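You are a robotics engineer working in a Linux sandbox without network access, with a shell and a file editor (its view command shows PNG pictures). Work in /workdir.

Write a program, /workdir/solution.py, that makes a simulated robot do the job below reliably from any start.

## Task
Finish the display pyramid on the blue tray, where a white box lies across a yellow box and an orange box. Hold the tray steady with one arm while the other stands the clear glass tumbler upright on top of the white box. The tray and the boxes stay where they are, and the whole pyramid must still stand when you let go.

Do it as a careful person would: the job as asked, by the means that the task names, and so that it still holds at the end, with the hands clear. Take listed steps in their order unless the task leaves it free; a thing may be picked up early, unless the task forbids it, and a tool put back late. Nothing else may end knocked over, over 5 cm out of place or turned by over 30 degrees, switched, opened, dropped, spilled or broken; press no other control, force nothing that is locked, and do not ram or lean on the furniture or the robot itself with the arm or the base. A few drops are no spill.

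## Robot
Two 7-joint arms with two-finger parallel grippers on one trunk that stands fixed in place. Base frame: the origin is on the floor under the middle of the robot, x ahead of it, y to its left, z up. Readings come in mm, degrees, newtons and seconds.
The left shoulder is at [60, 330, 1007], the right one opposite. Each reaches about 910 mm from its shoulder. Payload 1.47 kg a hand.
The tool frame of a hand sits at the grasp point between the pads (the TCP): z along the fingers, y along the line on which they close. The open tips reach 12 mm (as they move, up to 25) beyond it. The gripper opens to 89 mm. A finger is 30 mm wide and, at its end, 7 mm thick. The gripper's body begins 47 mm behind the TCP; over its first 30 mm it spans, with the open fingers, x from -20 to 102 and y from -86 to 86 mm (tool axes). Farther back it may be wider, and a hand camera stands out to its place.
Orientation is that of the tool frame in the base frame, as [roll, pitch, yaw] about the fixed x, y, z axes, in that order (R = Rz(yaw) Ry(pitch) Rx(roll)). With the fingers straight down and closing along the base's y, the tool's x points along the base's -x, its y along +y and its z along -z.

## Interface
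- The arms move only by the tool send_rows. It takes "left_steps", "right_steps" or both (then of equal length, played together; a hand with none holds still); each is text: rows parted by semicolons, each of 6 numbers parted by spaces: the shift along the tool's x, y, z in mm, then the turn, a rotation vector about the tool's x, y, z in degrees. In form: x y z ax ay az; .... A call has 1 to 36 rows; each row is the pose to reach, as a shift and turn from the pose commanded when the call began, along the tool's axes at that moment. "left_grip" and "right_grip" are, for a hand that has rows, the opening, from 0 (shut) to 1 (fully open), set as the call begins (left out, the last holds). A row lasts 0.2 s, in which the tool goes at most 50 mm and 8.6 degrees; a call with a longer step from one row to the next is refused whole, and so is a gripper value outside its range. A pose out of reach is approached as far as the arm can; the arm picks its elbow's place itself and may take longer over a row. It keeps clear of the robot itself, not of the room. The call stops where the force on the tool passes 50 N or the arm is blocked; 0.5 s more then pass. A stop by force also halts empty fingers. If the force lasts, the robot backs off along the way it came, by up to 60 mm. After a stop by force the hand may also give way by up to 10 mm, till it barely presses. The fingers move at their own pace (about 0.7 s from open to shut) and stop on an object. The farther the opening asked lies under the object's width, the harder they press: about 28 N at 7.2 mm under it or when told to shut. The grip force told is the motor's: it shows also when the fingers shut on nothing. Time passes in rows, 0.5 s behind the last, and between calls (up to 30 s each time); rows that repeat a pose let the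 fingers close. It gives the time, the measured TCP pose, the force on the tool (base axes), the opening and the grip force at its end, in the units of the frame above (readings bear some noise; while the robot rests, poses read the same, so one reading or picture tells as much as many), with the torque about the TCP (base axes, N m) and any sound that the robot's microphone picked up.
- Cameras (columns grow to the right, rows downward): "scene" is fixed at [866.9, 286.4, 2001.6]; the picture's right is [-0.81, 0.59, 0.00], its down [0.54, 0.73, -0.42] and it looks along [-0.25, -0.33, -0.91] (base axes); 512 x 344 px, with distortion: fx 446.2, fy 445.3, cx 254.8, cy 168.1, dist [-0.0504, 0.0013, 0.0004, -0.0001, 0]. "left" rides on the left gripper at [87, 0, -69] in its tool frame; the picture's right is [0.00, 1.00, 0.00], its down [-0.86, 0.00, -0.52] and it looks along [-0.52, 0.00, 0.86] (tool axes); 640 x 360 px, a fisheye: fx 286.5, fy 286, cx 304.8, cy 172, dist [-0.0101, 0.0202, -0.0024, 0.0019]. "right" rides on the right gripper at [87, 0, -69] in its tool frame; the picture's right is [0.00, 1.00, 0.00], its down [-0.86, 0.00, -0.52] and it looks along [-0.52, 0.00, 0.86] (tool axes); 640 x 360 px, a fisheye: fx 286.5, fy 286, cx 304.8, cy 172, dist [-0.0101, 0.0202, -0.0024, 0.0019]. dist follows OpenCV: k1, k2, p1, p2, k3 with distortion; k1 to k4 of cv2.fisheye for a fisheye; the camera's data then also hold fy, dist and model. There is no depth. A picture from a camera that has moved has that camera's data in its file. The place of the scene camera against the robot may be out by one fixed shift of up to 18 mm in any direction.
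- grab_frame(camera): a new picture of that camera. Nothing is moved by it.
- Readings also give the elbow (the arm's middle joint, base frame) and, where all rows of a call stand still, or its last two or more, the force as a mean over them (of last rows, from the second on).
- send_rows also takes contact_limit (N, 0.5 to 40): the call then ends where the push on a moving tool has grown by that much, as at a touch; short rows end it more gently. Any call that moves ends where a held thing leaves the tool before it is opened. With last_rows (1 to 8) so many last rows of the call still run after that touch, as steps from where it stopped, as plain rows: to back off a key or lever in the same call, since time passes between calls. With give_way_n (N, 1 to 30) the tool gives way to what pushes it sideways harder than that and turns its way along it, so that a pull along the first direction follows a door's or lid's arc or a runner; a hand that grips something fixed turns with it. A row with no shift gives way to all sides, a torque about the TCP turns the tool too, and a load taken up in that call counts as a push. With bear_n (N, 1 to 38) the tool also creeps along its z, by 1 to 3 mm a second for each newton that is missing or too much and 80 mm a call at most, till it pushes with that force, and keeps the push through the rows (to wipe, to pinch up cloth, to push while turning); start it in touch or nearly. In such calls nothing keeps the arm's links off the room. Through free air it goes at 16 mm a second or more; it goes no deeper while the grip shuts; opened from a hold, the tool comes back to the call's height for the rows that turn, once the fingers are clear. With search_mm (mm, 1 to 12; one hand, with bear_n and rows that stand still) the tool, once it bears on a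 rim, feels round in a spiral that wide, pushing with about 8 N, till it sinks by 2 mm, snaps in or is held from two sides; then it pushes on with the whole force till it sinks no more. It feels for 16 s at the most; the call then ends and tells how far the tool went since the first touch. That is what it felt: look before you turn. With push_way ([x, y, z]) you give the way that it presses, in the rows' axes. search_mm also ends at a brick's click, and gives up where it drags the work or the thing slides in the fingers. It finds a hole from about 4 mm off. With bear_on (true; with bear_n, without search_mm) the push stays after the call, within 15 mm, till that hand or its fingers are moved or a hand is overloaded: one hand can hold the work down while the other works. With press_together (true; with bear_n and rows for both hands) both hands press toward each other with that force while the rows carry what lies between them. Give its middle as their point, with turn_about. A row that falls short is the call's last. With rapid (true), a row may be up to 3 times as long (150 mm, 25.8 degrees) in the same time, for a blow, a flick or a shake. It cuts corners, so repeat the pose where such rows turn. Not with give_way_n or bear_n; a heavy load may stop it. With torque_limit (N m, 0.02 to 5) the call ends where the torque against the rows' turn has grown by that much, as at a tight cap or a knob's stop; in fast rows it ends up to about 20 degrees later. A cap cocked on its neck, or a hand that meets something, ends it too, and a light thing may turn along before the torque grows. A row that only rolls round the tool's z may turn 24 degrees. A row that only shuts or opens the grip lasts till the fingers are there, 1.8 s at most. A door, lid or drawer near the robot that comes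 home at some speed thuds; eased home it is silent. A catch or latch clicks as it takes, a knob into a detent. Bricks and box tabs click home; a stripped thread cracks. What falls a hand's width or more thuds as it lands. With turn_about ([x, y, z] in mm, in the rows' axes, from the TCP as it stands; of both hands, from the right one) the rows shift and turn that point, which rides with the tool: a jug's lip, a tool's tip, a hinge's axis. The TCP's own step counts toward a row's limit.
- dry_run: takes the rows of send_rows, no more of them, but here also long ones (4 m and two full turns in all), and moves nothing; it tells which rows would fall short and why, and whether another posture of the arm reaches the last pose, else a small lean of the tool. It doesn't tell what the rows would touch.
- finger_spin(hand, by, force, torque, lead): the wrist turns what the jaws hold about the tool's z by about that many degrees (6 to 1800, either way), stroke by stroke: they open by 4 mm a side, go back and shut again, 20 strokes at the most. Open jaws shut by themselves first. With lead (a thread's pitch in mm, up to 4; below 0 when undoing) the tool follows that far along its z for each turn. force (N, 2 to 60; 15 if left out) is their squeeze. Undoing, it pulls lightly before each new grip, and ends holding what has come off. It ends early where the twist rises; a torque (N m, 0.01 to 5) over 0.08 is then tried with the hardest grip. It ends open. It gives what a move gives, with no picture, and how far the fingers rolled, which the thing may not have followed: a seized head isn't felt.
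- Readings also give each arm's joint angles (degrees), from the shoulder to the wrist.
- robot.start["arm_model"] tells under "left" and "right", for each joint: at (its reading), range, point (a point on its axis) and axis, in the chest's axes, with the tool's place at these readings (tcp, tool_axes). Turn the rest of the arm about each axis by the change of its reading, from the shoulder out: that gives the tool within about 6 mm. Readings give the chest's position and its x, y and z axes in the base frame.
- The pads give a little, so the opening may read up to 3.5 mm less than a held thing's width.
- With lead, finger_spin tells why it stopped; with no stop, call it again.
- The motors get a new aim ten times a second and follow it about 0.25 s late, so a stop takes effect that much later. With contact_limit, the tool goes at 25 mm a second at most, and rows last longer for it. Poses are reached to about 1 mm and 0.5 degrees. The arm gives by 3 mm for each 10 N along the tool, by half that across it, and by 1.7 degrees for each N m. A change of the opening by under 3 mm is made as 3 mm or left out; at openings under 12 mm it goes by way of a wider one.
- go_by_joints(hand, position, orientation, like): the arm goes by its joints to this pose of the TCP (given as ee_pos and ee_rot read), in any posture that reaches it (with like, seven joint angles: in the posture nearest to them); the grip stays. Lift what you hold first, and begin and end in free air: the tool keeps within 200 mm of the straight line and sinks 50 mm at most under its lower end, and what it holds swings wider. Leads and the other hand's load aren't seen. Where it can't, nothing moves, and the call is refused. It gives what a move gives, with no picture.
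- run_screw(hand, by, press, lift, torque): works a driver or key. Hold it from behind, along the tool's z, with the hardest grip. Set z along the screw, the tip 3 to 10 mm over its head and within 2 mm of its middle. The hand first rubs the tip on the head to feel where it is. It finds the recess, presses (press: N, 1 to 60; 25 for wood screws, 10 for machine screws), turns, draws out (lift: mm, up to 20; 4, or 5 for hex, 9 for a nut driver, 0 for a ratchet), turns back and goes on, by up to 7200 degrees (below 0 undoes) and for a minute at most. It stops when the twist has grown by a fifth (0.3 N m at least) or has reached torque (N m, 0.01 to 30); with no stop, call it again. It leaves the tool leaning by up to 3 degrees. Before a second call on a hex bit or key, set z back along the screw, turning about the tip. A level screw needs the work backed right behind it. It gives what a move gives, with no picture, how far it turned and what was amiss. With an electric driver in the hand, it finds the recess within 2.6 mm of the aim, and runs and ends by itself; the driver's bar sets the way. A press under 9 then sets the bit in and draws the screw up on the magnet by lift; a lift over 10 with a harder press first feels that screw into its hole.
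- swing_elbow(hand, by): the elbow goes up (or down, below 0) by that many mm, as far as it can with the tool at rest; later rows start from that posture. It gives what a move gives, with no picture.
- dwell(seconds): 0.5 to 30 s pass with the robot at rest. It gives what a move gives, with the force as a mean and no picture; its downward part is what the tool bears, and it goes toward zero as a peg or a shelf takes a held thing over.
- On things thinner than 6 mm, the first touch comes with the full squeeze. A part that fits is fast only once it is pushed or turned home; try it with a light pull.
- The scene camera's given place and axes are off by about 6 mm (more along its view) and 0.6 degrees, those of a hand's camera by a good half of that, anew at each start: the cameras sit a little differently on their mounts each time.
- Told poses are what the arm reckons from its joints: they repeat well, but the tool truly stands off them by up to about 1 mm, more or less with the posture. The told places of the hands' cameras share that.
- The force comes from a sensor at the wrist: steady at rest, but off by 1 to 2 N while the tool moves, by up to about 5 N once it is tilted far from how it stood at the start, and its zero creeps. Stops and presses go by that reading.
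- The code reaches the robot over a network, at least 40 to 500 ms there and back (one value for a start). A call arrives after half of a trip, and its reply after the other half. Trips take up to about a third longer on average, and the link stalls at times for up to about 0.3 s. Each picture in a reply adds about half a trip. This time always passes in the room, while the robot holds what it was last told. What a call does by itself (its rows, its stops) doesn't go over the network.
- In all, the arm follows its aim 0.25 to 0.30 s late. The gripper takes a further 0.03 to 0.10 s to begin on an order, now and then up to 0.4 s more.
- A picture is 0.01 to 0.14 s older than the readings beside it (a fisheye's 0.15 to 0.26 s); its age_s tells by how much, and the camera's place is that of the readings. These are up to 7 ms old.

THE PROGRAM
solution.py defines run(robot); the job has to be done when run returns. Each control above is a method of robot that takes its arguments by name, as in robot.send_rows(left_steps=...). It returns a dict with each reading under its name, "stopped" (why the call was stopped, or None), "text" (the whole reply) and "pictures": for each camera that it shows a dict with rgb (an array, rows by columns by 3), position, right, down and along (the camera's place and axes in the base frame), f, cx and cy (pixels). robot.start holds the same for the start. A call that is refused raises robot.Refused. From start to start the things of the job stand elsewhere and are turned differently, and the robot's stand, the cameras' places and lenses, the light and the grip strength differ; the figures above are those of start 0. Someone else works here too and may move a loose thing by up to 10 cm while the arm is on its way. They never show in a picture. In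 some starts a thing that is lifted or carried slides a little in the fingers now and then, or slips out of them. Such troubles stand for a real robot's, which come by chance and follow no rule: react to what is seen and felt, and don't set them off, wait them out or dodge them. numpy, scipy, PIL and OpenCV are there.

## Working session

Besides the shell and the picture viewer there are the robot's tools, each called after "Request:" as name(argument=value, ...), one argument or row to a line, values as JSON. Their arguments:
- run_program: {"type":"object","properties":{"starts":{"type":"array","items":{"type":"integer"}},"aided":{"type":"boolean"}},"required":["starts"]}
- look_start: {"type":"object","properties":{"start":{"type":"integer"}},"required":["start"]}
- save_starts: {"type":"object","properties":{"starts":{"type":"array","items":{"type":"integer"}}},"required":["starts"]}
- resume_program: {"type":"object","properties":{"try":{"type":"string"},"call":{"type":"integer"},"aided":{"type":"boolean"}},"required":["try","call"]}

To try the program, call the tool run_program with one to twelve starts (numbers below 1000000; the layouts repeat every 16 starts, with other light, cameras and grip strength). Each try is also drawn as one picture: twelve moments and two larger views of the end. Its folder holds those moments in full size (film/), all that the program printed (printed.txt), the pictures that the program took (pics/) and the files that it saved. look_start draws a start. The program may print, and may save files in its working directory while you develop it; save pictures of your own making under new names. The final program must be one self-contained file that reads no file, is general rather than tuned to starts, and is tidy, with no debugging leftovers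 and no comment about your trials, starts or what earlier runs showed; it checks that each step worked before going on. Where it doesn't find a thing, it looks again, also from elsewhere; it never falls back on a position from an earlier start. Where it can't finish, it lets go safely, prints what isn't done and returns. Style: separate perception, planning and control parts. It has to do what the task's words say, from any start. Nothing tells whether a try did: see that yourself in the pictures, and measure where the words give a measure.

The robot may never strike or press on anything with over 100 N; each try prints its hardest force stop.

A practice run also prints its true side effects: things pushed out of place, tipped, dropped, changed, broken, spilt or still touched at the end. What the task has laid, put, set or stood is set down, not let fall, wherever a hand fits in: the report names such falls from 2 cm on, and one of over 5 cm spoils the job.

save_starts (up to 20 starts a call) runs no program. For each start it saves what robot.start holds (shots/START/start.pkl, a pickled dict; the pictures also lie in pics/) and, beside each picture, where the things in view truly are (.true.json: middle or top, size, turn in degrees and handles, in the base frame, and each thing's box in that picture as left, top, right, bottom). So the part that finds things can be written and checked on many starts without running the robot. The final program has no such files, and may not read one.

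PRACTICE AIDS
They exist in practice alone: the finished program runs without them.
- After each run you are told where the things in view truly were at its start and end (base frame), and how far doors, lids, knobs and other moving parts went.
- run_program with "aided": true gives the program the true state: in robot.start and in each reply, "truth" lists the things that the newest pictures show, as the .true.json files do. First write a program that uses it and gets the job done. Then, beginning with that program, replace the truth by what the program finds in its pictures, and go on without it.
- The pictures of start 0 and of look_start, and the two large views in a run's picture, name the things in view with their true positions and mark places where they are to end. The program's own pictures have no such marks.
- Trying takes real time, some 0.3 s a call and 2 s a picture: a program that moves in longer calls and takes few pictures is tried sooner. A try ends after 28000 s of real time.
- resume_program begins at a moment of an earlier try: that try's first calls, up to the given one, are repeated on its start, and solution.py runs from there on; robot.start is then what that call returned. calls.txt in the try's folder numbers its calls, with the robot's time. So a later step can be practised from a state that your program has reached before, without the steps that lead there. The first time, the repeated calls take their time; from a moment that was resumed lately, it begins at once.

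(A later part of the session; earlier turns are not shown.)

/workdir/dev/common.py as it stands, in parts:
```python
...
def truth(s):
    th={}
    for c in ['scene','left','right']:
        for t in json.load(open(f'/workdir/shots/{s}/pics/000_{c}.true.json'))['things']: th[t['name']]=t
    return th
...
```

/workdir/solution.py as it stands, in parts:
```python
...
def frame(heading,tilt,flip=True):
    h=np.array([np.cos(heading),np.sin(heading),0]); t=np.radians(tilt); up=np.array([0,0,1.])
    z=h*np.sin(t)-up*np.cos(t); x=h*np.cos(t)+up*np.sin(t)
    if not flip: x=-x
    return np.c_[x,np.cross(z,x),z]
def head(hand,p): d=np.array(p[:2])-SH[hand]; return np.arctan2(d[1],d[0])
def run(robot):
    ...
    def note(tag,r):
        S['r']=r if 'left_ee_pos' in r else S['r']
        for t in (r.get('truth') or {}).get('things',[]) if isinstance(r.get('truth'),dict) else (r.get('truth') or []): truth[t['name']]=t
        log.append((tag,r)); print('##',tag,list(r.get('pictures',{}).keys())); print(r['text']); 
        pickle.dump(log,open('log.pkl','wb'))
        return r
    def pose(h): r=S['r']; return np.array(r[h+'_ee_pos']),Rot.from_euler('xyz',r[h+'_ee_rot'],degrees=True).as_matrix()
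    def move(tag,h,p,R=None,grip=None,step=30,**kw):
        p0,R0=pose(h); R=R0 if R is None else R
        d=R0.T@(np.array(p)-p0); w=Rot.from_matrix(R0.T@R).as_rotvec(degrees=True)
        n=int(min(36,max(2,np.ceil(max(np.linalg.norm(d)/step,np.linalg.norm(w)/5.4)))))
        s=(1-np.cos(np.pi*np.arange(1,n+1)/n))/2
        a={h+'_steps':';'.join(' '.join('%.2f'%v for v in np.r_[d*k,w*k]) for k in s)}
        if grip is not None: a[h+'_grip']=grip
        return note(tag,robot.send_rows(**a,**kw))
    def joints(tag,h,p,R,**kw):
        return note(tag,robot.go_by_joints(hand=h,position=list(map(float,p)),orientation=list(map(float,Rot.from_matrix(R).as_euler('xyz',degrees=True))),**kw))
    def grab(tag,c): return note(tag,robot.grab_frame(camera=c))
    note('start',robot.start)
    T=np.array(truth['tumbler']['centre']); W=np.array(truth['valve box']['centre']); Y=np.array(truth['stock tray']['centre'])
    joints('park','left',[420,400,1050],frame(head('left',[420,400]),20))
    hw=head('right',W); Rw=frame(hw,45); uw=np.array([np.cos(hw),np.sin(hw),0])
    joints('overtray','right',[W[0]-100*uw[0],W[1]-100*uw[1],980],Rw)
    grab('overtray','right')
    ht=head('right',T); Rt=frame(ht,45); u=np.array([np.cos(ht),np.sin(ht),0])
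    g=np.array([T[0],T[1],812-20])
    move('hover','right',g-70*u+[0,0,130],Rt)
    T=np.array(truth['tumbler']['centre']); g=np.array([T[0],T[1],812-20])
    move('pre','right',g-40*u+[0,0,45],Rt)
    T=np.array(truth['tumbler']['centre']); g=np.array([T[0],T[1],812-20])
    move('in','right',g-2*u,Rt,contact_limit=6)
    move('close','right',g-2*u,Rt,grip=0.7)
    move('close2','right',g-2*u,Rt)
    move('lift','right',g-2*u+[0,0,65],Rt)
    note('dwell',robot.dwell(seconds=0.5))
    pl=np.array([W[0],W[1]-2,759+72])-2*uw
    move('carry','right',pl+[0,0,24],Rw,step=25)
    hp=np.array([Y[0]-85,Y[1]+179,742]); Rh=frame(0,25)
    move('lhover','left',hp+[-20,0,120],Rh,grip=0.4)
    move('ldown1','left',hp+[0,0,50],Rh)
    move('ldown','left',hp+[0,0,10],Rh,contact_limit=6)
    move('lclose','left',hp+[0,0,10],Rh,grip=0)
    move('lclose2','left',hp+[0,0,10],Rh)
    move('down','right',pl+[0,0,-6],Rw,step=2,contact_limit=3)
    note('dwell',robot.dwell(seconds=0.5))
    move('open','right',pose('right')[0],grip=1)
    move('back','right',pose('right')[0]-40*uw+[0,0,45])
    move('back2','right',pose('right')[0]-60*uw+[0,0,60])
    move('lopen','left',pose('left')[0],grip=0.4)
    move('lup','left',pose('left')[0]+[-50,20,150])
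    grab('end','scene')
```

```bash
cd /workdir; ls runs/003_start0 runs/003_start0/*/; cat runs/003_start0/calls.txt | cut -c1-200; grep -v -E "chest|allow|elbow" runs/003_start0/printed.txt | awk '/^##/{printf "\n"} {printf "%s | ", $0}' | sed 's/left_/L/g; s/right_/R/g' | cut -c1-700
```

```text
runs/003_start0:
calls.txt
film
film.png
log.pkl
pics
printed.txt
solution.py

runs/003_start0/film/:
00_0s.png
01_7s.png
02_7s.png
03_14s.png
04_23s.png
05_28s.png
06_28s.png
07_37s.png
08_42s.png
09_47s.png
10_47s.png
11_47s.png

runs/003_start0/pics/:
000_left.json
000_left.png
000_right.json
000_right.png
000_scene.json
000_scene.png
004_right.json
004_right.png
030_scene.json
030_scene.png
1 3.2 s go_by_joints
2 6.6 s go_by_joints
3 6.8 s grab_frame
4 9.9 s send_rows
5 11.4 s send_rows
6 14.3 s send_rows
7 15.4 s send_rows
8 16.7 s send_rows
9 18.0 s send_rows
10 19.2 s dwell
11 22.7 s send_rows
12 27.0 s send_rows
13 28.3 s send_rows
14 30.2 s send_rows
15 31.3 s send_rows
16 32.4 s send_rows
17 37.1 s send_rows
18 38.3 s dwell
19 39.6 s send_rows
20 40.9 s send_rows
21 42.4 s send_rows
22 44.8 s send_rows
23 46.7 s send_rows
24 46.9 s grab_frame

## start ['scene', 'right', 'left'] | t: 0.0 | Lee_pos: [448.7, 113.9, 1001.7] | Lee_rot: [-180.0, -0.1, -180.0] | Lforce: [0.0, 0.0, 0.0] | Lwrist_torque: [0.0, 0.0, 0.0] | Lwidth: 88.9 | Lgripper_force: 0.0 | Ljoint angles: [27.1, -5.8, 1.9, 117.6, 0.2, 68.4, -151.1] | Ree_pos: [433.7, -319.0, 992.4] | Ree_rot: [179.9, 0.0, -180.0] | Rforce: [0.0, 0.0, 0.0] | Rwrist_torque: [0.0, 0.0, 0.0] | Rwidth: 88.9 | Rgripper_force: 0.1 | Rjoint angles: [70.4, -39.3, -55.3, 130.3, -32.3, 76.9, -149.7] | 
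## park [] | t: 3.2 | Lee_pos: [420.3, 400.5, 1050.0] | Lee_rot: [179.9, -19.8, 11.3] | Lforce: [0.0, 0.3, 0.8] | Lwrist_torque: [-0.05, 0.04, -0.01] | Lwidth: 88.9 | Lgripper_force: 0.1 | Ljoint angles: [-63.5, -51.1, 37.5, 140.4, 38.8, 67.7, -31.8] | Ree_pos: [433.7, -319.0, 992.4] | Ree_rot: [179.9, 0.0, -180.0] | Rforce: [0.1, 0.1, -0.2] | Rwrist_torque: [-0.03, 0.02, -0.01] | Rwidth: 88.9 | Rgripper_force: 0.0 | Rjoint angles: [70.3, -39.4, -55.3, 130.3, -32.3, 76.9, -149.7] | 
## overtray [] | t: 6.6 | Lee_pos: [420.3, 400.3, 1050.2] | Lee_rot: [180.0, -19.8, 11.1] | Lforce: [-0.2, 0.3, 0.9] | Lwrist_torque: [-0.06, 0.02, -0.03] | Lwidth: 88.9 | Lgripper_force: 0.1 | Ljoint angles: [-63.4, -51.1, 37.4, 140.4, 38.7, 67.7, -31.9] | Ree_pos: [651.3, -235.4, 979.7] | Ree_rot: [179.9, -45.0, 9.2] | Rforce: [-0.7, 0.5, -1.2] | Rwrist_torque: [-0.04, -0.19, -0.06] | Rwidth: 88.9 | Rgripper_force: 0.1 | Rjoint angles: [44.1, 6.3, -31.7, 130.0, 26.8, -0.4, -22.1] | 
## overtray ['right'] | taken | 
## hover [] | t: 9.9 | Lee_pos: [420.2, 400.3, 1050.2] | Lee_rot: [180.0, -19.8, 11.1] | Lforce: [0.1, 0.1, 0.8] | Lwrist_torque: [-0.02, 0.06, -0.01] | Lwidth: 88.9 | Lgripper_force: 0.1 | Ljoint angles: [-63.4, -51.0, 37.4, 140.4, 38.7, 67.7, -31.9] | Ree_pos: [560.5, 85.5, 922.8] | Ree_rot: [179.7, -44.9, 39.7] | Rforce: [0.3, 0.8, -1.5] | Rwrist_torque: [0.01, -0.09, -0.05] | Rwidth: 88.9 | Rgripper_force: 0.0 | Rjoint angles: [46.7, 20.4, -2.6, 119.9, 30.4, -5.8, -26.4] | 
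## pre [] | t: 11.4 | Lee_pos: [420.3, 400.3, 1050.2] | Lee_rot: [180.0, -19.9, 11.1] | Lforce: [0.1, 0.2, 0.7] | Lwrist_torque: [-0.04, 0.06, -0.01] | Lwidth: 88.9 | Lgripper_force: 0.0 | Ljoint angles: [-63.4, -51.0, 37.4, 140.4, 38.7, 67.7, -31.9] | Ree_pos: [583.0, 104.8, 837.2] | Ree_rot: [-179.6, -45.1, 39.5] | Rforce: [0.4, 0.9, -1.0] | Rwrist_torque: [-0.03, -0.06, -0.04] | Rwidth: 88.9 | Rgripper_force: 0.1 | Rjoint angles: [34.6, 36.1, 11.0, 112.7, 27.2, -15.5, -28.1] | 
## in [] | t: 14.3 | Lee_pos: [420.3, 400.2, 1050.2] | Lee_rot: [180.0, -19.8, 11.1] | Lforce: [0.0, 0.2, 0.7] | Lwrist_torque: [-0.03, 0.04, -0.01] | Lwidth: 88.9 | Lgripper_force: 0.1 | Ljoint angles: [-63.4, -51.0, 37.4, 140.4, 38.7, 67.7, -31.9] | Ree_pos: [586.9, 79.6, 803.1] | Ree_rot: [-179.7, -45.1, 39.4] | Rforce: [0.6, 0.7, -1.0] | Rwrist_torque: [-0.02, -0.03, -0.02] | Rwidth: 88.9 | Rgripper_force: 0.1 | Rjoint angles: [26.1, 40.2, 17.5, 115.0, 22.0, -20.9, -28.5] | stopped in row 2 (right hand): the force on the tool changed by as much as was asked; the commanded pose now lies on the row's line, as far along as the tool got | 
## close [] | t: 15.4 | Lee_pos: [420.2, 400.2, 1050.2] | Lee_rot: [180.0, -19.8, 11.1] | Lforce: [0.0, 0.2, 0.6] | Lwrist_torque: [-0.04, 0.04, -0.01] | Lwidth: 88.9 | Lgripper_force: 0.2 | Ljoint angles: [-63.4, -51.0, 37.4, 140.4, 38.7, 67.7, -31.9] | Ree_pos: [589.4, 75.7, 794.9] | Ree_rot: [179.1, -45.3, 40.4] | Rforce: [-0.8, 0.9, 3.4] | Rwrist_torque: [-0.3, -0.16, -0.12] | Rwidth: 61.9 | Rgripper_force: 0.4 | Rjoint angles: [25.8, 41.6, 17.4, 114.8, 21.2, -22.3, -28.9] | 
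## close2 [] | t: 16.7 | Lee_pos: [420.1, 400.2, 1050.2] | Lee_rot: [180.0, -19.8, 11.1] | Lforce: [0.1, 0.4, 0.7] | Lwrist_torque: [-0.06, 0.05, -0.02] | Lwidth: 88.9 | Lgripper_force: 0.1 | Ljoint angles: [-63.4, -51.0, 37.4, 140.4, 38.7, 67.7, -31.9] | Ree_pos: [589.0, 74.2, 794.7] | Ree_rot: [179.6, -44.9, 40.0] | Rforce: [-0.1, 1.3, 6.1] | Rwrist_torque: [-0.47, -0.18, -0.06] | Rwidth: 62.4 | Rgripper_force: 1.3 | Rjoint angles: [25.4, 41.3, 17.6, 115.0, 21.1, -21.7, -28.7] | 
## lift [] | t: 18.0 | Lee_pos: [420.3, 400.2, 1050.2] | Lee_rot: [180.0, -19.8, 11.1] | Lforce: [0.1, 0.2, 0.6] | Lwrist_torque: [-0.03, 0.05, -0.01] | Lwidth: 88.9 | Lgripper_force: 0.1 | Ljoint angles: [-63.4, -51.0, 37.4, 140.4, 38.7, 67.7, -31.9] | Ree_pos: [587.2, 71.9, 851.0] | Ree_rot: [-178.8, -44.8, 38.9] | Rforce: [0.2, 0.9, -1.1] | Rwrist_torque: [-0.03, -0.06, -0.05] | Rwidth: 61.9 | Rgripper_force: 0.2 | Rjoint angles: [25.7, 32.2, 16.6, 117.5, 22.9, -14.8, -27.7] | 
## dwell [] | t: 19.2 | Lee_pos: [420.3, 400.2, 1050.2] | Lee_rot: [180.0, -19.8, 11.1] | Lforce: [0.1, 0.2, 0.6] | Lmean force: [0.03, 0.24, 0.64] | Lwrist_torque: [-0.03, 0.05, -0.01] | Lwidth: 88.9 | Lgripper_force: 0.0 | Ljoint angles: [-63.4, -51.0, 37.4, 140.4, 38.7, 67.7, -31.9] | Ree_pos: [587.5, 72.0, 851.1] | Ree_rot: [-178.8, -44.8, 38.9] | Rforce: [0.6, 1.0, -1.2] | Rmean force: [0.34, 0.79, -1.2] | Rwrist_torque: [-0.04, -0.04, -0.04] | Rwidth: 61.9 | Rgripper_force: 0.1 | Rjoint angles: [25.6, 32.2, 16.7, 117.5, 22.8, -14.8, -27.7] | 
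## carry [] | t: 22.7 | Lee_pos: [420.3, 400.3, 1050.2] | Lee_rot: [180.0, -19.8, 11.1] | Lforce: [0.1, 0.1, 0.9] | Lwrist_torque: [-0.02, 0.07, 0.0] | Lwidth: 88.9 | Lgripper_force: 0.1 | Ljoint angles: [-63.4, -51.0, 37.4, 140.4, 38.7, 67.7, -31.9] | Ree_pos: [749.2, -221.9, 855.1] | Ree_rot: [179.8, -45.1, 9.5] | Rforce: [0.2, 0.1, -0.9] | Rwrist_torque: [-0.01, -0.07, 0.0] | Rwidth: 61.9 | Rgripper_force: 0.0 | Rjoint angles: [8.2, 35.7, 4.9, 109.2, 23.1, -10.7, -22.8] | 
## lhover [] | t: 27.0 | Lee_pos: [644.9, -21.0, 861.8] | Lee_rot: [179.8, -24.8, 0.3] | Lforce: [0.0, 0.4, 0.7] | Lwrist_torque: [-0.06, 0.05, -0.03] | Lwidth: 35.6 | Lgripper_force: 0.1 | Ljoint angles: [-96.2, -63.2, 109.7, 90.4, 60.5, 47.5, 3.5] | Ree_pos: [748.4, -222.5, 855.2] | Ree_rot: [179.7, -45.1, 9.5] | Rforce: [0.1, -0.2, -0.9] | Rwrist_torque: [0.03, -0.08, 0.02] | Rwidth: 61.9 | Rgripper_force: 0.1 | Rjoint angles: [8.0, 35.6, 5.1, 109.4, 23.0, -10.9, -22.9] | 
## ldown1 [] | t: 28.3 | Lee_pos: [665.7, -20.7, 792.7] | Lee_rot: [-179.8, -25.3, -0.3] | Lforce: [-0.2, -0.2, 0.7] | Lwrist_torque: [0.03, 0.02, 0.01] | Lwidth: 35.6 | Lgripper_force: 0.0 | Ljoint angles: [-102.1, -69.9, 116.0, 85.7, 65.1, 42.1, 2.1] | Ree_pos: [748.4, -222.5, 855.2] | Ree_rot: [179.7, -45.1, 9.5] | Rforce: [0.1, -0.1, -1.0] | Rwrist_torque: [0.01, -0.1, 0.02] | Rwidth: 61.9 | Rgripper_force: 0.1 | Rjoint angles: [8.0, 35.5, 5.1, 109.4, 23.0, -10.9, -22.9] | 
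## ldown [] | t: 30.2 | Lee_pos: [665.5, -21.2, 772.4] | Lee_rot: [-179.8, -25.3, -0.3] | Lforce: [0.2, 0.1, 0.8] | Lwrist_torque: [-0.02, 0.08, -0.01] | Lwidth: 35.6 | Lgripper_force: 0.0 | Ljoint angles: [-102.8, -71.7, 117.5, 85.1, 66.4, 40.5, 1.8] | Ree_pos: [748.4, -222.4, 855.2] | Ree_rot: [179.7, -45.1, 9.5] | Rforce: [0.0, 0.1, -0.9] | Rwrist_torque: [0.0, -0.09, 0.0] | Rwidth: 61.9 | Rgripper_force: 0.1 | Rjoint angles: [8.0, 35.6, 5.1, 109.4, 23.0, -10.9, -22.9] | stopped in row 2 (left hand): the force on the tool changed by as much as was asked; the commanded pose now lies on the row's line, as far along as the tool got | 
## lclose [] | t: 31.3 | Lee_pos: [665.5, -22.0, 767.1] | Lee_rot: [179.8, -25.5, -0.1] | Lforce: [-7.5, 1.4, 20.4] | Lwrist_torque: [0.12, 0.1, -0.11] | Lwidth: 3.1 | Lgripper_force: 25.5 | Ljoint angles: [-103.0, -72.2, 118.0, 84.9, 67.1, 39.9, 1.8] | Ree_pos: [748.0, -222.4, 855.6] | Ree_rot: [179.7, -45.1, 9.5] | Rforce: [-0.1, -0.2, -1.0] | Rwrist_torque: [0.03, -0.12, 0.02] | Rwidth: 61.9 | Rgripper_force: 0.1 | Rjoint angles: [8.0, 35.5, 5.1, 109.4, 23.0, -10.9, -22.9] | 
## lclose2 [] | t: 32.4 | Lee_pos: [668.0, -22.9, 763.4] | Lee_rot: [179.7, -26.3, 0.0] | Lforce: [-7.6, 2.0, 33.3] | Lwrist_torque: [0.2, -0.1, -0.18] | Lwidth: 3.1 | Lgripper_force: 25.4 | Ljoint angles: [-103.1, -72.9, 118.2, 84.6, 67.8, 38.7, 1.8] | Ree_pos: [747.8, -222.3, 856.0] | Ree_rot: [179.7, -45.1, 9.5] | Rforce: [0.2, -0.2, -1.2] | Rwrist_torque: [0.03, -0.1, 0.03] | Rwidth: 61.9 | Rgripper_force: 0.1 | Rjoint angles: [8.0, 35.5, 5.1, 109.4, 23.0, -10.9, -22.9] | 
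## down [] | t: 37.1 | Lee_pos: [668.1, -22.9, 763.2] | Lee_rot: [179.7, -26.4, 0.1] | Lforce: [-7.8, 2.1, 33.4] | Lwrist_torque: [0.19, -0.13, -0.19] | Lwidth: 3.1 | Lgripper_force: 25.5 | Ljoint angles: [-103.1, -73.0, 118.2, 84.6, 67.8, 38.7, 1.8] | Ree_pos: [748.6, -222.3, 824.9] | Ree_rot: [179.7, -45.2, 9.5] | Rforce: [0.1, -0.3, -1.0] | Rwrist_torque: [0.03, -0.09, 0.02] | Rwidth: 61.9 | Rgripper_force: 0.1 | Rjoint angles: [5.8, 40.0, 7.7, 108.5, 21.6, -14.5, -23.0] | 
## dwell [] | t: 38.3 | Lee_pos: [668.1, -23.0, 763.2] | Lee_rot: [179.7, -26.4, 0.1] | Lforce: [-7.2, 2.1, 33.0] | Lmean force: [-7.23, 1.87, 32.91] | Lwrist_torque: [0.16, -0.11, -0.21] | Lwidth: 3.1 | Lgripper_force: 26.1 | Ljoint angles: [-103.1, -73.0, 118.2, 84.6, 67.8, 38.7, 1.8] | Ree_pos: [748.8, -222.2, 824.6] | Ree_rot: [179.7, -45.1, 9.5] | Rforce: [-0.1, 0.0, -0.7] | Rmean force: [-0.04, -0.05, -0.77] | Rwrist_torque: [0.0, -0.08, -0.01] | Rwidth: 61.9 | Rgripper_force: 0.0 | Rjoint angles: [5.8, 40.1, 7.6, 108.4, 21.6, -14.4, -22.9] | 
## open [] | t: 39.6 | Lee_pos: [668.1, -23.0, 763.2] | Lee_rot: [179.7, -26.4, 0.1] | Lforce: [-7.1, 1.8, 32.8] | Lmean force: [-7.12, 1.85, 32.87] | Lwrist_torque: [0.18, -0.14, -0.2] | Lwidth: 3.1 | Lgripper_force: 25.1 | Ljoint angles: [-103.1, -73.0, 118.2, 84.6, 67.8, 38.6, 1.8] | Ree_pos: [748.2, -222.2, 824.4] | Ree_rot: [-179.8, -44.8, 9.2] | Rforce: [-0.3, 0.0, -0.8] | Rmean force: [-0.05, -0.03, -0.78] | Rwrist_torque: [0.0, -0.11, -0.01] | Rwidth: 88.9 | Rgripper_force: 0.0 | Rjoint angles: [5.5, 39.9, 7.9, 108.4, 21.6, -14.0, -22.9] | 
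## back [] | t: 40.9 | Lee_pos: [668.2, -23.0, 762.8] | Lee_rot: [179.7, -26.4, 0.1] | Lforce: [-5.8, 1.6, 31.8] | Lwrist_torque: [0.17, -0.12, -0.21] | Lwidth: 3.1 | Lgripper_force: 25.0 | Ljoint angles: [-103.2, -73.0, 118.3, 84.5, 67.8, 38.7, 1.8] | Ree_pos: [708.8, -228.5, 869.6] | Ree_rot: [-179.8, -44.9, 9.1] | Rforce: [0.1, -0.4, -1.0] | Rwrist_torque: [0.05, -0.11, 0.04] | Rwidth: 88.9 | Rgripper_force: 0.0 | Rjoint angles: [4.5, 28.3, 8.9, 119.3, 22.3, -13.3, -22.5] | 
## back2 [] | t: 42.4 | Lee_pos: [668.3, -23.0, 762.5] | Lee_rot: [179.7, -26.4, 0.1] | Lforce: [-5.0, 1.5, 31.2] | Lwrist_torque: [0.15, -0.13, -0.21] | Lwidth: 3.1 | Lgripper_force: 25.4 | Ljoint angles: [-103.2, -73.1, 118.3, 84.4, 67.8, 38.7, 1.8] | Ree_pos: [649.2, -237.8, 928.8] | Ree_rot: [-179.8, -44.9, 9.1] | Rforce: [0.1, -0.1, -0.6] | Rwrist_torque: [0.01, -0.06, 0.01] | Rwidth: 88.9 | Rgripper_force: 0.0 | Rjoint angles: [4.9, 11.4, 8.4, 132.5, 23.8, -9.3, -21.9] | 
## lopen [] | t: 44.8 | Lee_pos: [667.9, -22.9, 762.3] | Lee_rot: [179.8, -26.4, 0.0] | Lforce: [0.1, -0.1, 0.7] | Lmean force: [0.3, -0.19, 1.09] | Lwrist_torque: [0.0, 0.07, 0.0] | Lwidth: 35.9 | Lgripper_force: 0.1 | Ljoint angles: [-103.0, -72.9, 118.3, 84.7, 67.7, 38.6, 1.7] | Ree_pos: [650.3, -237.4, 928.3] | Ree_rot: [-179.8, -44.8, 9.1] | Rforce: [-0.1, 0.1, -0.6] | Rmean force: [0.02, -0.1, -0.83] | Rwrist_torque: [-0.01, -0.08, -0.02] | Rwidth: 88.9 | Rgripper_force: 0.0 | Rjoint angles: [5.0, 11.4, 8.3, 132.4, 23.8, -9.3, -21.9] | 
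## lup [] | t: 46.7 | Lee_pos: [618.4, -0.8, 888.9] | Lee_rot: [-180.0, -24.3, 0.4] | Lforce: [-0.3, 0.0, 0.7] | Lwrist_torque: [-0.01, 0.0, 0.0] | Lwidth: 35.9 | Lgripper_force: 0.1 | Ljoint angles: [-90.0, -58.6, 105.4, 98.2, 58.8, 48.3, 1.7] | Ree_pos: [650.3, -237.4, 928.3] | Ree_rot: [-179.8, -44.8, 9.1] | Rforce: [0.3, -0.2, -0.9] | Rwrist_torque: [0.03, -0.07, 0.02] | Rwidth: 88.9 | Rgripper_force: 0.1 | Rjoint angles: [5.0, 11.4, 8.3, 132.4, 23.8, -9.3, -21.9] | 
## end ['scene'] | taken | 
```

View /workdir/runs/003_start0/film.png

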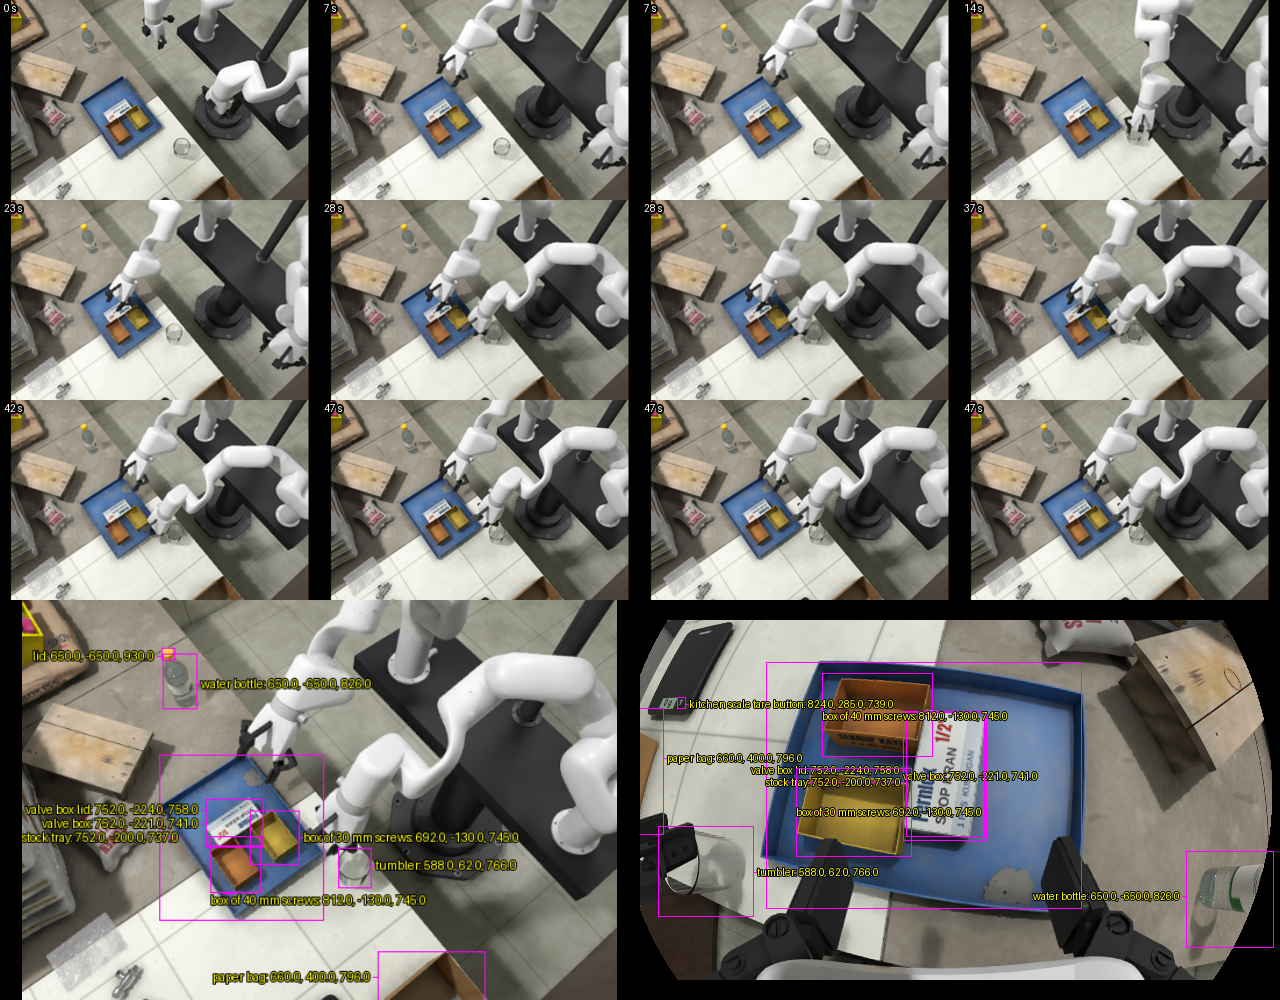

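```bash
cd /workdir; python3 -c "
import pickle
L=pickle.load(open('runs/003_start0/log.pkl','rb'))
for tag,r in L:
    T=r.get('truth'); T=T['things'] if isinstance(T,dict) else T
    print(tag,r.get('t'),r.get('stopped'),[(t['name'][:6],t['centre'],t.get('tilt'),t.get('yaw')) for t in T or [] if t['name'] in('tumbler','stock tray')])
print(L[5][1].keys()); print(L[3][1].keys())
"
```

```text
start 0.0 None [('stock ', [750.0, -200.0, 737.0], 0, -90.0), ('tumble', [614.0, 130.0, 766.0], 0, 81.0)]
park 3.2 None [('stock ', [750.0, -200.0, 737.0], 0, -90.0), ('tumble', [614.0, 130.0, 766.0], 0, 81.0)]
overtray 6.6 None [('stock ', [750.0, -200.0, 737.0], 0, -90.0), ('tumble', [614.0, 130.0, 766.0], 0, 81.0)]
overtray None None [('stock ', [750.0, -200.0, 737.0], 0, -90.0), ('tumble', [614.0, 130.0, 766.0], 0, 81.0)]
hover 9.9 None [('stock ', [750.0, -200.0, 737.0], 0, -90.0), ('tumble', [614.0, 130.0, 766.0], 0, 81.0)]
pre 11.4 None [('stock ', [750.0, -200.0, 737.0], 0, -90.0), ('tumble', [590.0, 75.0, 766.0], 0, 82.0)]
in 14.3 stopped in row 2 (right hand): the force on the tool changed by as much as was asked; the commanded pose now lies on the row's line, as far along as the tool got [('stock ', [750.0, -200.0, 737.0], 0, -90.0), ('tumble', [598.0, 53.0, 766.0], 0, 78.0)]
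close 15.4 None [('stock ', [750.0, -200.0, 737.0], 0, -90.0), ('tumble', [599.0, 52.0, 767.0], 1, 78.0)]
close2 16.7 None [('stock ', [750.0, -200.0, 737.0], 0, -90.0), ('tumble', [599.0, 52.0, 767.0], 2, 78.0)]
lift 18.0 None [('stock ', [750.0, -200.0, 737.0], 0, -90.0), ('tumble', [599.0, 53.0, 766.0], 0, 77.0)]
dwell 19.2 None [('stock ', [750.0, -200.0, 737.0], 0, -90.0), ('tumble', [599.0, 53.0, 766.0], 0, 77.0)]
carry 22.7 None [('stock ', [750.0, -200.0, 737.0], 0, -90.0), ('tumble', [599.0, 53.0, 766.0], 0, 77.0)]
lhover 27.0 None [('stock ', [750.0, -200.0, 737.0], 0, -90.0), ('tumble', [599.0, 53.0, 766.0], 0, 77.0)]
ldown1 28.3 None [('stock ', [750.0, -200.0, 737.0], 0, -90.0), ('tumble', [599.0, 53.0, 766.0], 0, 77.0)]
ldown 30.2 stopped in row 2 (left hand): the force on the tool changed by as much as was asked; the commanded pose now lies on the row's line, as far along as the tool got [('stock ', [750.0, -200.0, 737.0], 0, -90.0), ('tumble', [598.0, 54.0, 766.0], 0, 77.0)]
lclose 31.3 None [('stock ', [750.0, -200.0, 737.0], 0, -90.0), ('tumble', [597.0, 54.0, 766.0], 0, 76.0)]
lclose2 32.4 None [('stock ', [752.0, -201.0, 738.0], 0, -90.0), ('tumble', [597.0, 54.0, 766.0], 0, 76.0)]
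down 37.1 None [('stock ', [752.0, -201.0, 738.0], 0, -90.0), ('tumble', [597.0, 54.0, 766.0], 0, 76.0)]
dwell 38.3 None [('stock ', [752.0, -201.0, 738.0], 0, -90.0), ('tumble', [597.0, 54.0, 766.0], 0, 76.0)]
open 39.6 None [('stock ', [752.0, -201.0, 738.0], 0, -90.0), ('tumble', [597.0, 54.0, 766.0], 0, 76.0)]
back 40.9 None [('stock ', [752.0, -201.0, 738.0], 0, -90.0), ('tumble', [597.0, 54.0, 766.0], 0, 76.0)]
back2 42.4 None [('stock ', [752.0, -201.0, 738.0], 0, -90.0), ('tumble', [597.0, 54.0, 766.0], 0, 76.0)]
lopen 44.8 None [('stock ', [752.0, -200.0, 737.0], 0, -90.0), ('tumble', [597.0, 54.0, 766.0], 0, 76.0)]
lup 46.7 None [('stock ', [752.0, -200.0, 737.0], 0, -90.0), ('tumble', [588.0, 62.0, 766.0], 0, 73.0)]
end None None [('stock ', [752.0, -200.0, 737.0], 0, -90.0), ('tumble', [588.0, 62.0, 766.0], 0, 73.0)]
dict_keys(['stopped', 'text', 't', 'left_ee_pos', 'left_ee_rot', 'left_force', 'left_wrist_torque', 'left_width', 'left_gripper_force', 'left_joint angles', 'left_elbow', 'right_ee_pos', 'right_ee_rot', 'right_force', 'right_wrist_torque', 'right_width', 'right_gripper_force', 'right_joint angles', 'right_elbow', "right joints allow a turn about the tool's z of", 'chest position', 'chest axes', 'truth', 'pictures'])
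dict_keys(['stopped', 'text', 'taken', 'truth', 'pictures'])
```

View /workdir/runs/003_start0/pics/004_right.png

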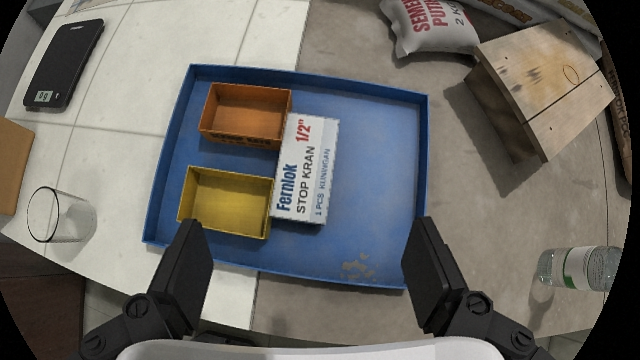

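```bash
cd /workdir; python3 - <<'EOF'
s=open('solution.py').read()
i=s.index("    note('start'")
s=s[:i].replace("""print('##',tag,list(r.get('pictures',{}).keys())); print(r['text']); 
        pickle.dump(log,open('log.pkl','wb'))
""","""
        if 't' in r:
            h='left' if tag[0]=='L' else 'right'; t=truth['tumbler']
            print(tag,r['t'],r[h+'_ee_pos'],'F',r.get(h+'_mean force',r[h+'_force']),'w',r[h+'_width'],r[h+'_gripper_force'],'T',t['centre'],t['tilt'],truth['stock tray']['centre'],(r['stopped'] or '')[:90],[k+':'+str(r[k]) for k in r if 'sound' in k or 'hear' in k])
""").replace("log.append((tag,r)); \n","log.append((tag,r))\n")
s+='''    note('start',robot.start)
    C=lambda n: np.array(truth[n]['centre'])
    T=C('tumbler'); W=C('valve box'); Y=C('stock tray')
    joints('Lpark','left',[420,400,1050],frame(head('left',[420,400]),20))
    grab('park','scene'); grab('park','left')
    hw=head('right',W); Rw=frame(hw,45); uw=np.array([np.cos(hw),np.sin(hw),0])
    joints('overtray','right',[W[0]-100*uw[0],W[1]-100*uw[1],980],Rw)
    grab('overtray','right')
    def aim():
        T=C('tumbler'); ht=head('right',T)
        return np.array([T[0],T[1],812-20]),np.array([np.cos(ht),np.sin(ht),0]),frame(ht,45)
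    g,u,Rt=aim()
    move('hover','right',g-70*u+[0,0,130],Rt); grab('hover','right')
    for k in range(3):
        g,u,Rt=aim()
        move('pre','right',g-50*u+[0,0,55],Rt); grab('pre','right')
        if np.linalg.norm(aim()[0]-g)<3: break
    move('in','right',g-2*u,Rt,contact_limit=6); grab('in','right')
    move('close','right',pose('right')[0],Rt,grip=0.75)
    note('dwell',robot.dwell(seconds=0.5)); grab('closed','right')
    move('lift','right',g-2*u+[0,0,65],Rt)
    note('dwell',robot.dwell(seconds=0.5)); grab('lifted','right')
    pl=np.array([W[0],W[1]-2,759+72])-2*uw
    move('carry','right',pl+[0,0,24],Rw,step=25); grab('carried','right')
    hp=np.array([Y[0]-85,Y[1]+179,742]); Rh=frame(0,25)
    move('Lhover','left',hp+[-20,0,120],Rh,grip=0.4); grab('lhover','left')
    move('Ldown1','left',hp+[0,0,50],Rh); grab('ldown1','left')
    move('Ldown','left',hp+[0,0,18],Rh,contact_limit=6)
    move('Lclose','left',pose('left')[0],Rh,grip=0)
    note('Ldwell',robot.dwell(seconds=0.5)); grab('held','left'); grab('held','right')
    note('dwell',robot.dwell(seconds=0.5))
    move('down','right',pl+[0,0,-6],Rw,step=2,contact_limit=3)
    note('dwell',robot.dwell(seconds=0.5)); grab('down','right')
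    move('open','right',pose('right')[0],grip=1); grab('open','right')
    move('back','right',pose('right')[0]-50*uw+[0,0,55]); grab('back','right')
    move('back2','right',pose('right')[0]-60*uw+[0,0,60]); grab('back2','right')
    move('Lopen','left',pose('left')[0],grip=0.4)
    move('Lup','left',pose('left')[0]+[-50,20,150]); grab('end','left')
    grab('end','scene')
    pickle.dump(log,open('log.pkl','wb'))
'''
open('solution.py','w').write(s)
EOF
cp solution.py dev/explore.py; python3 -c "import solution"
```

```text
(no output)
```

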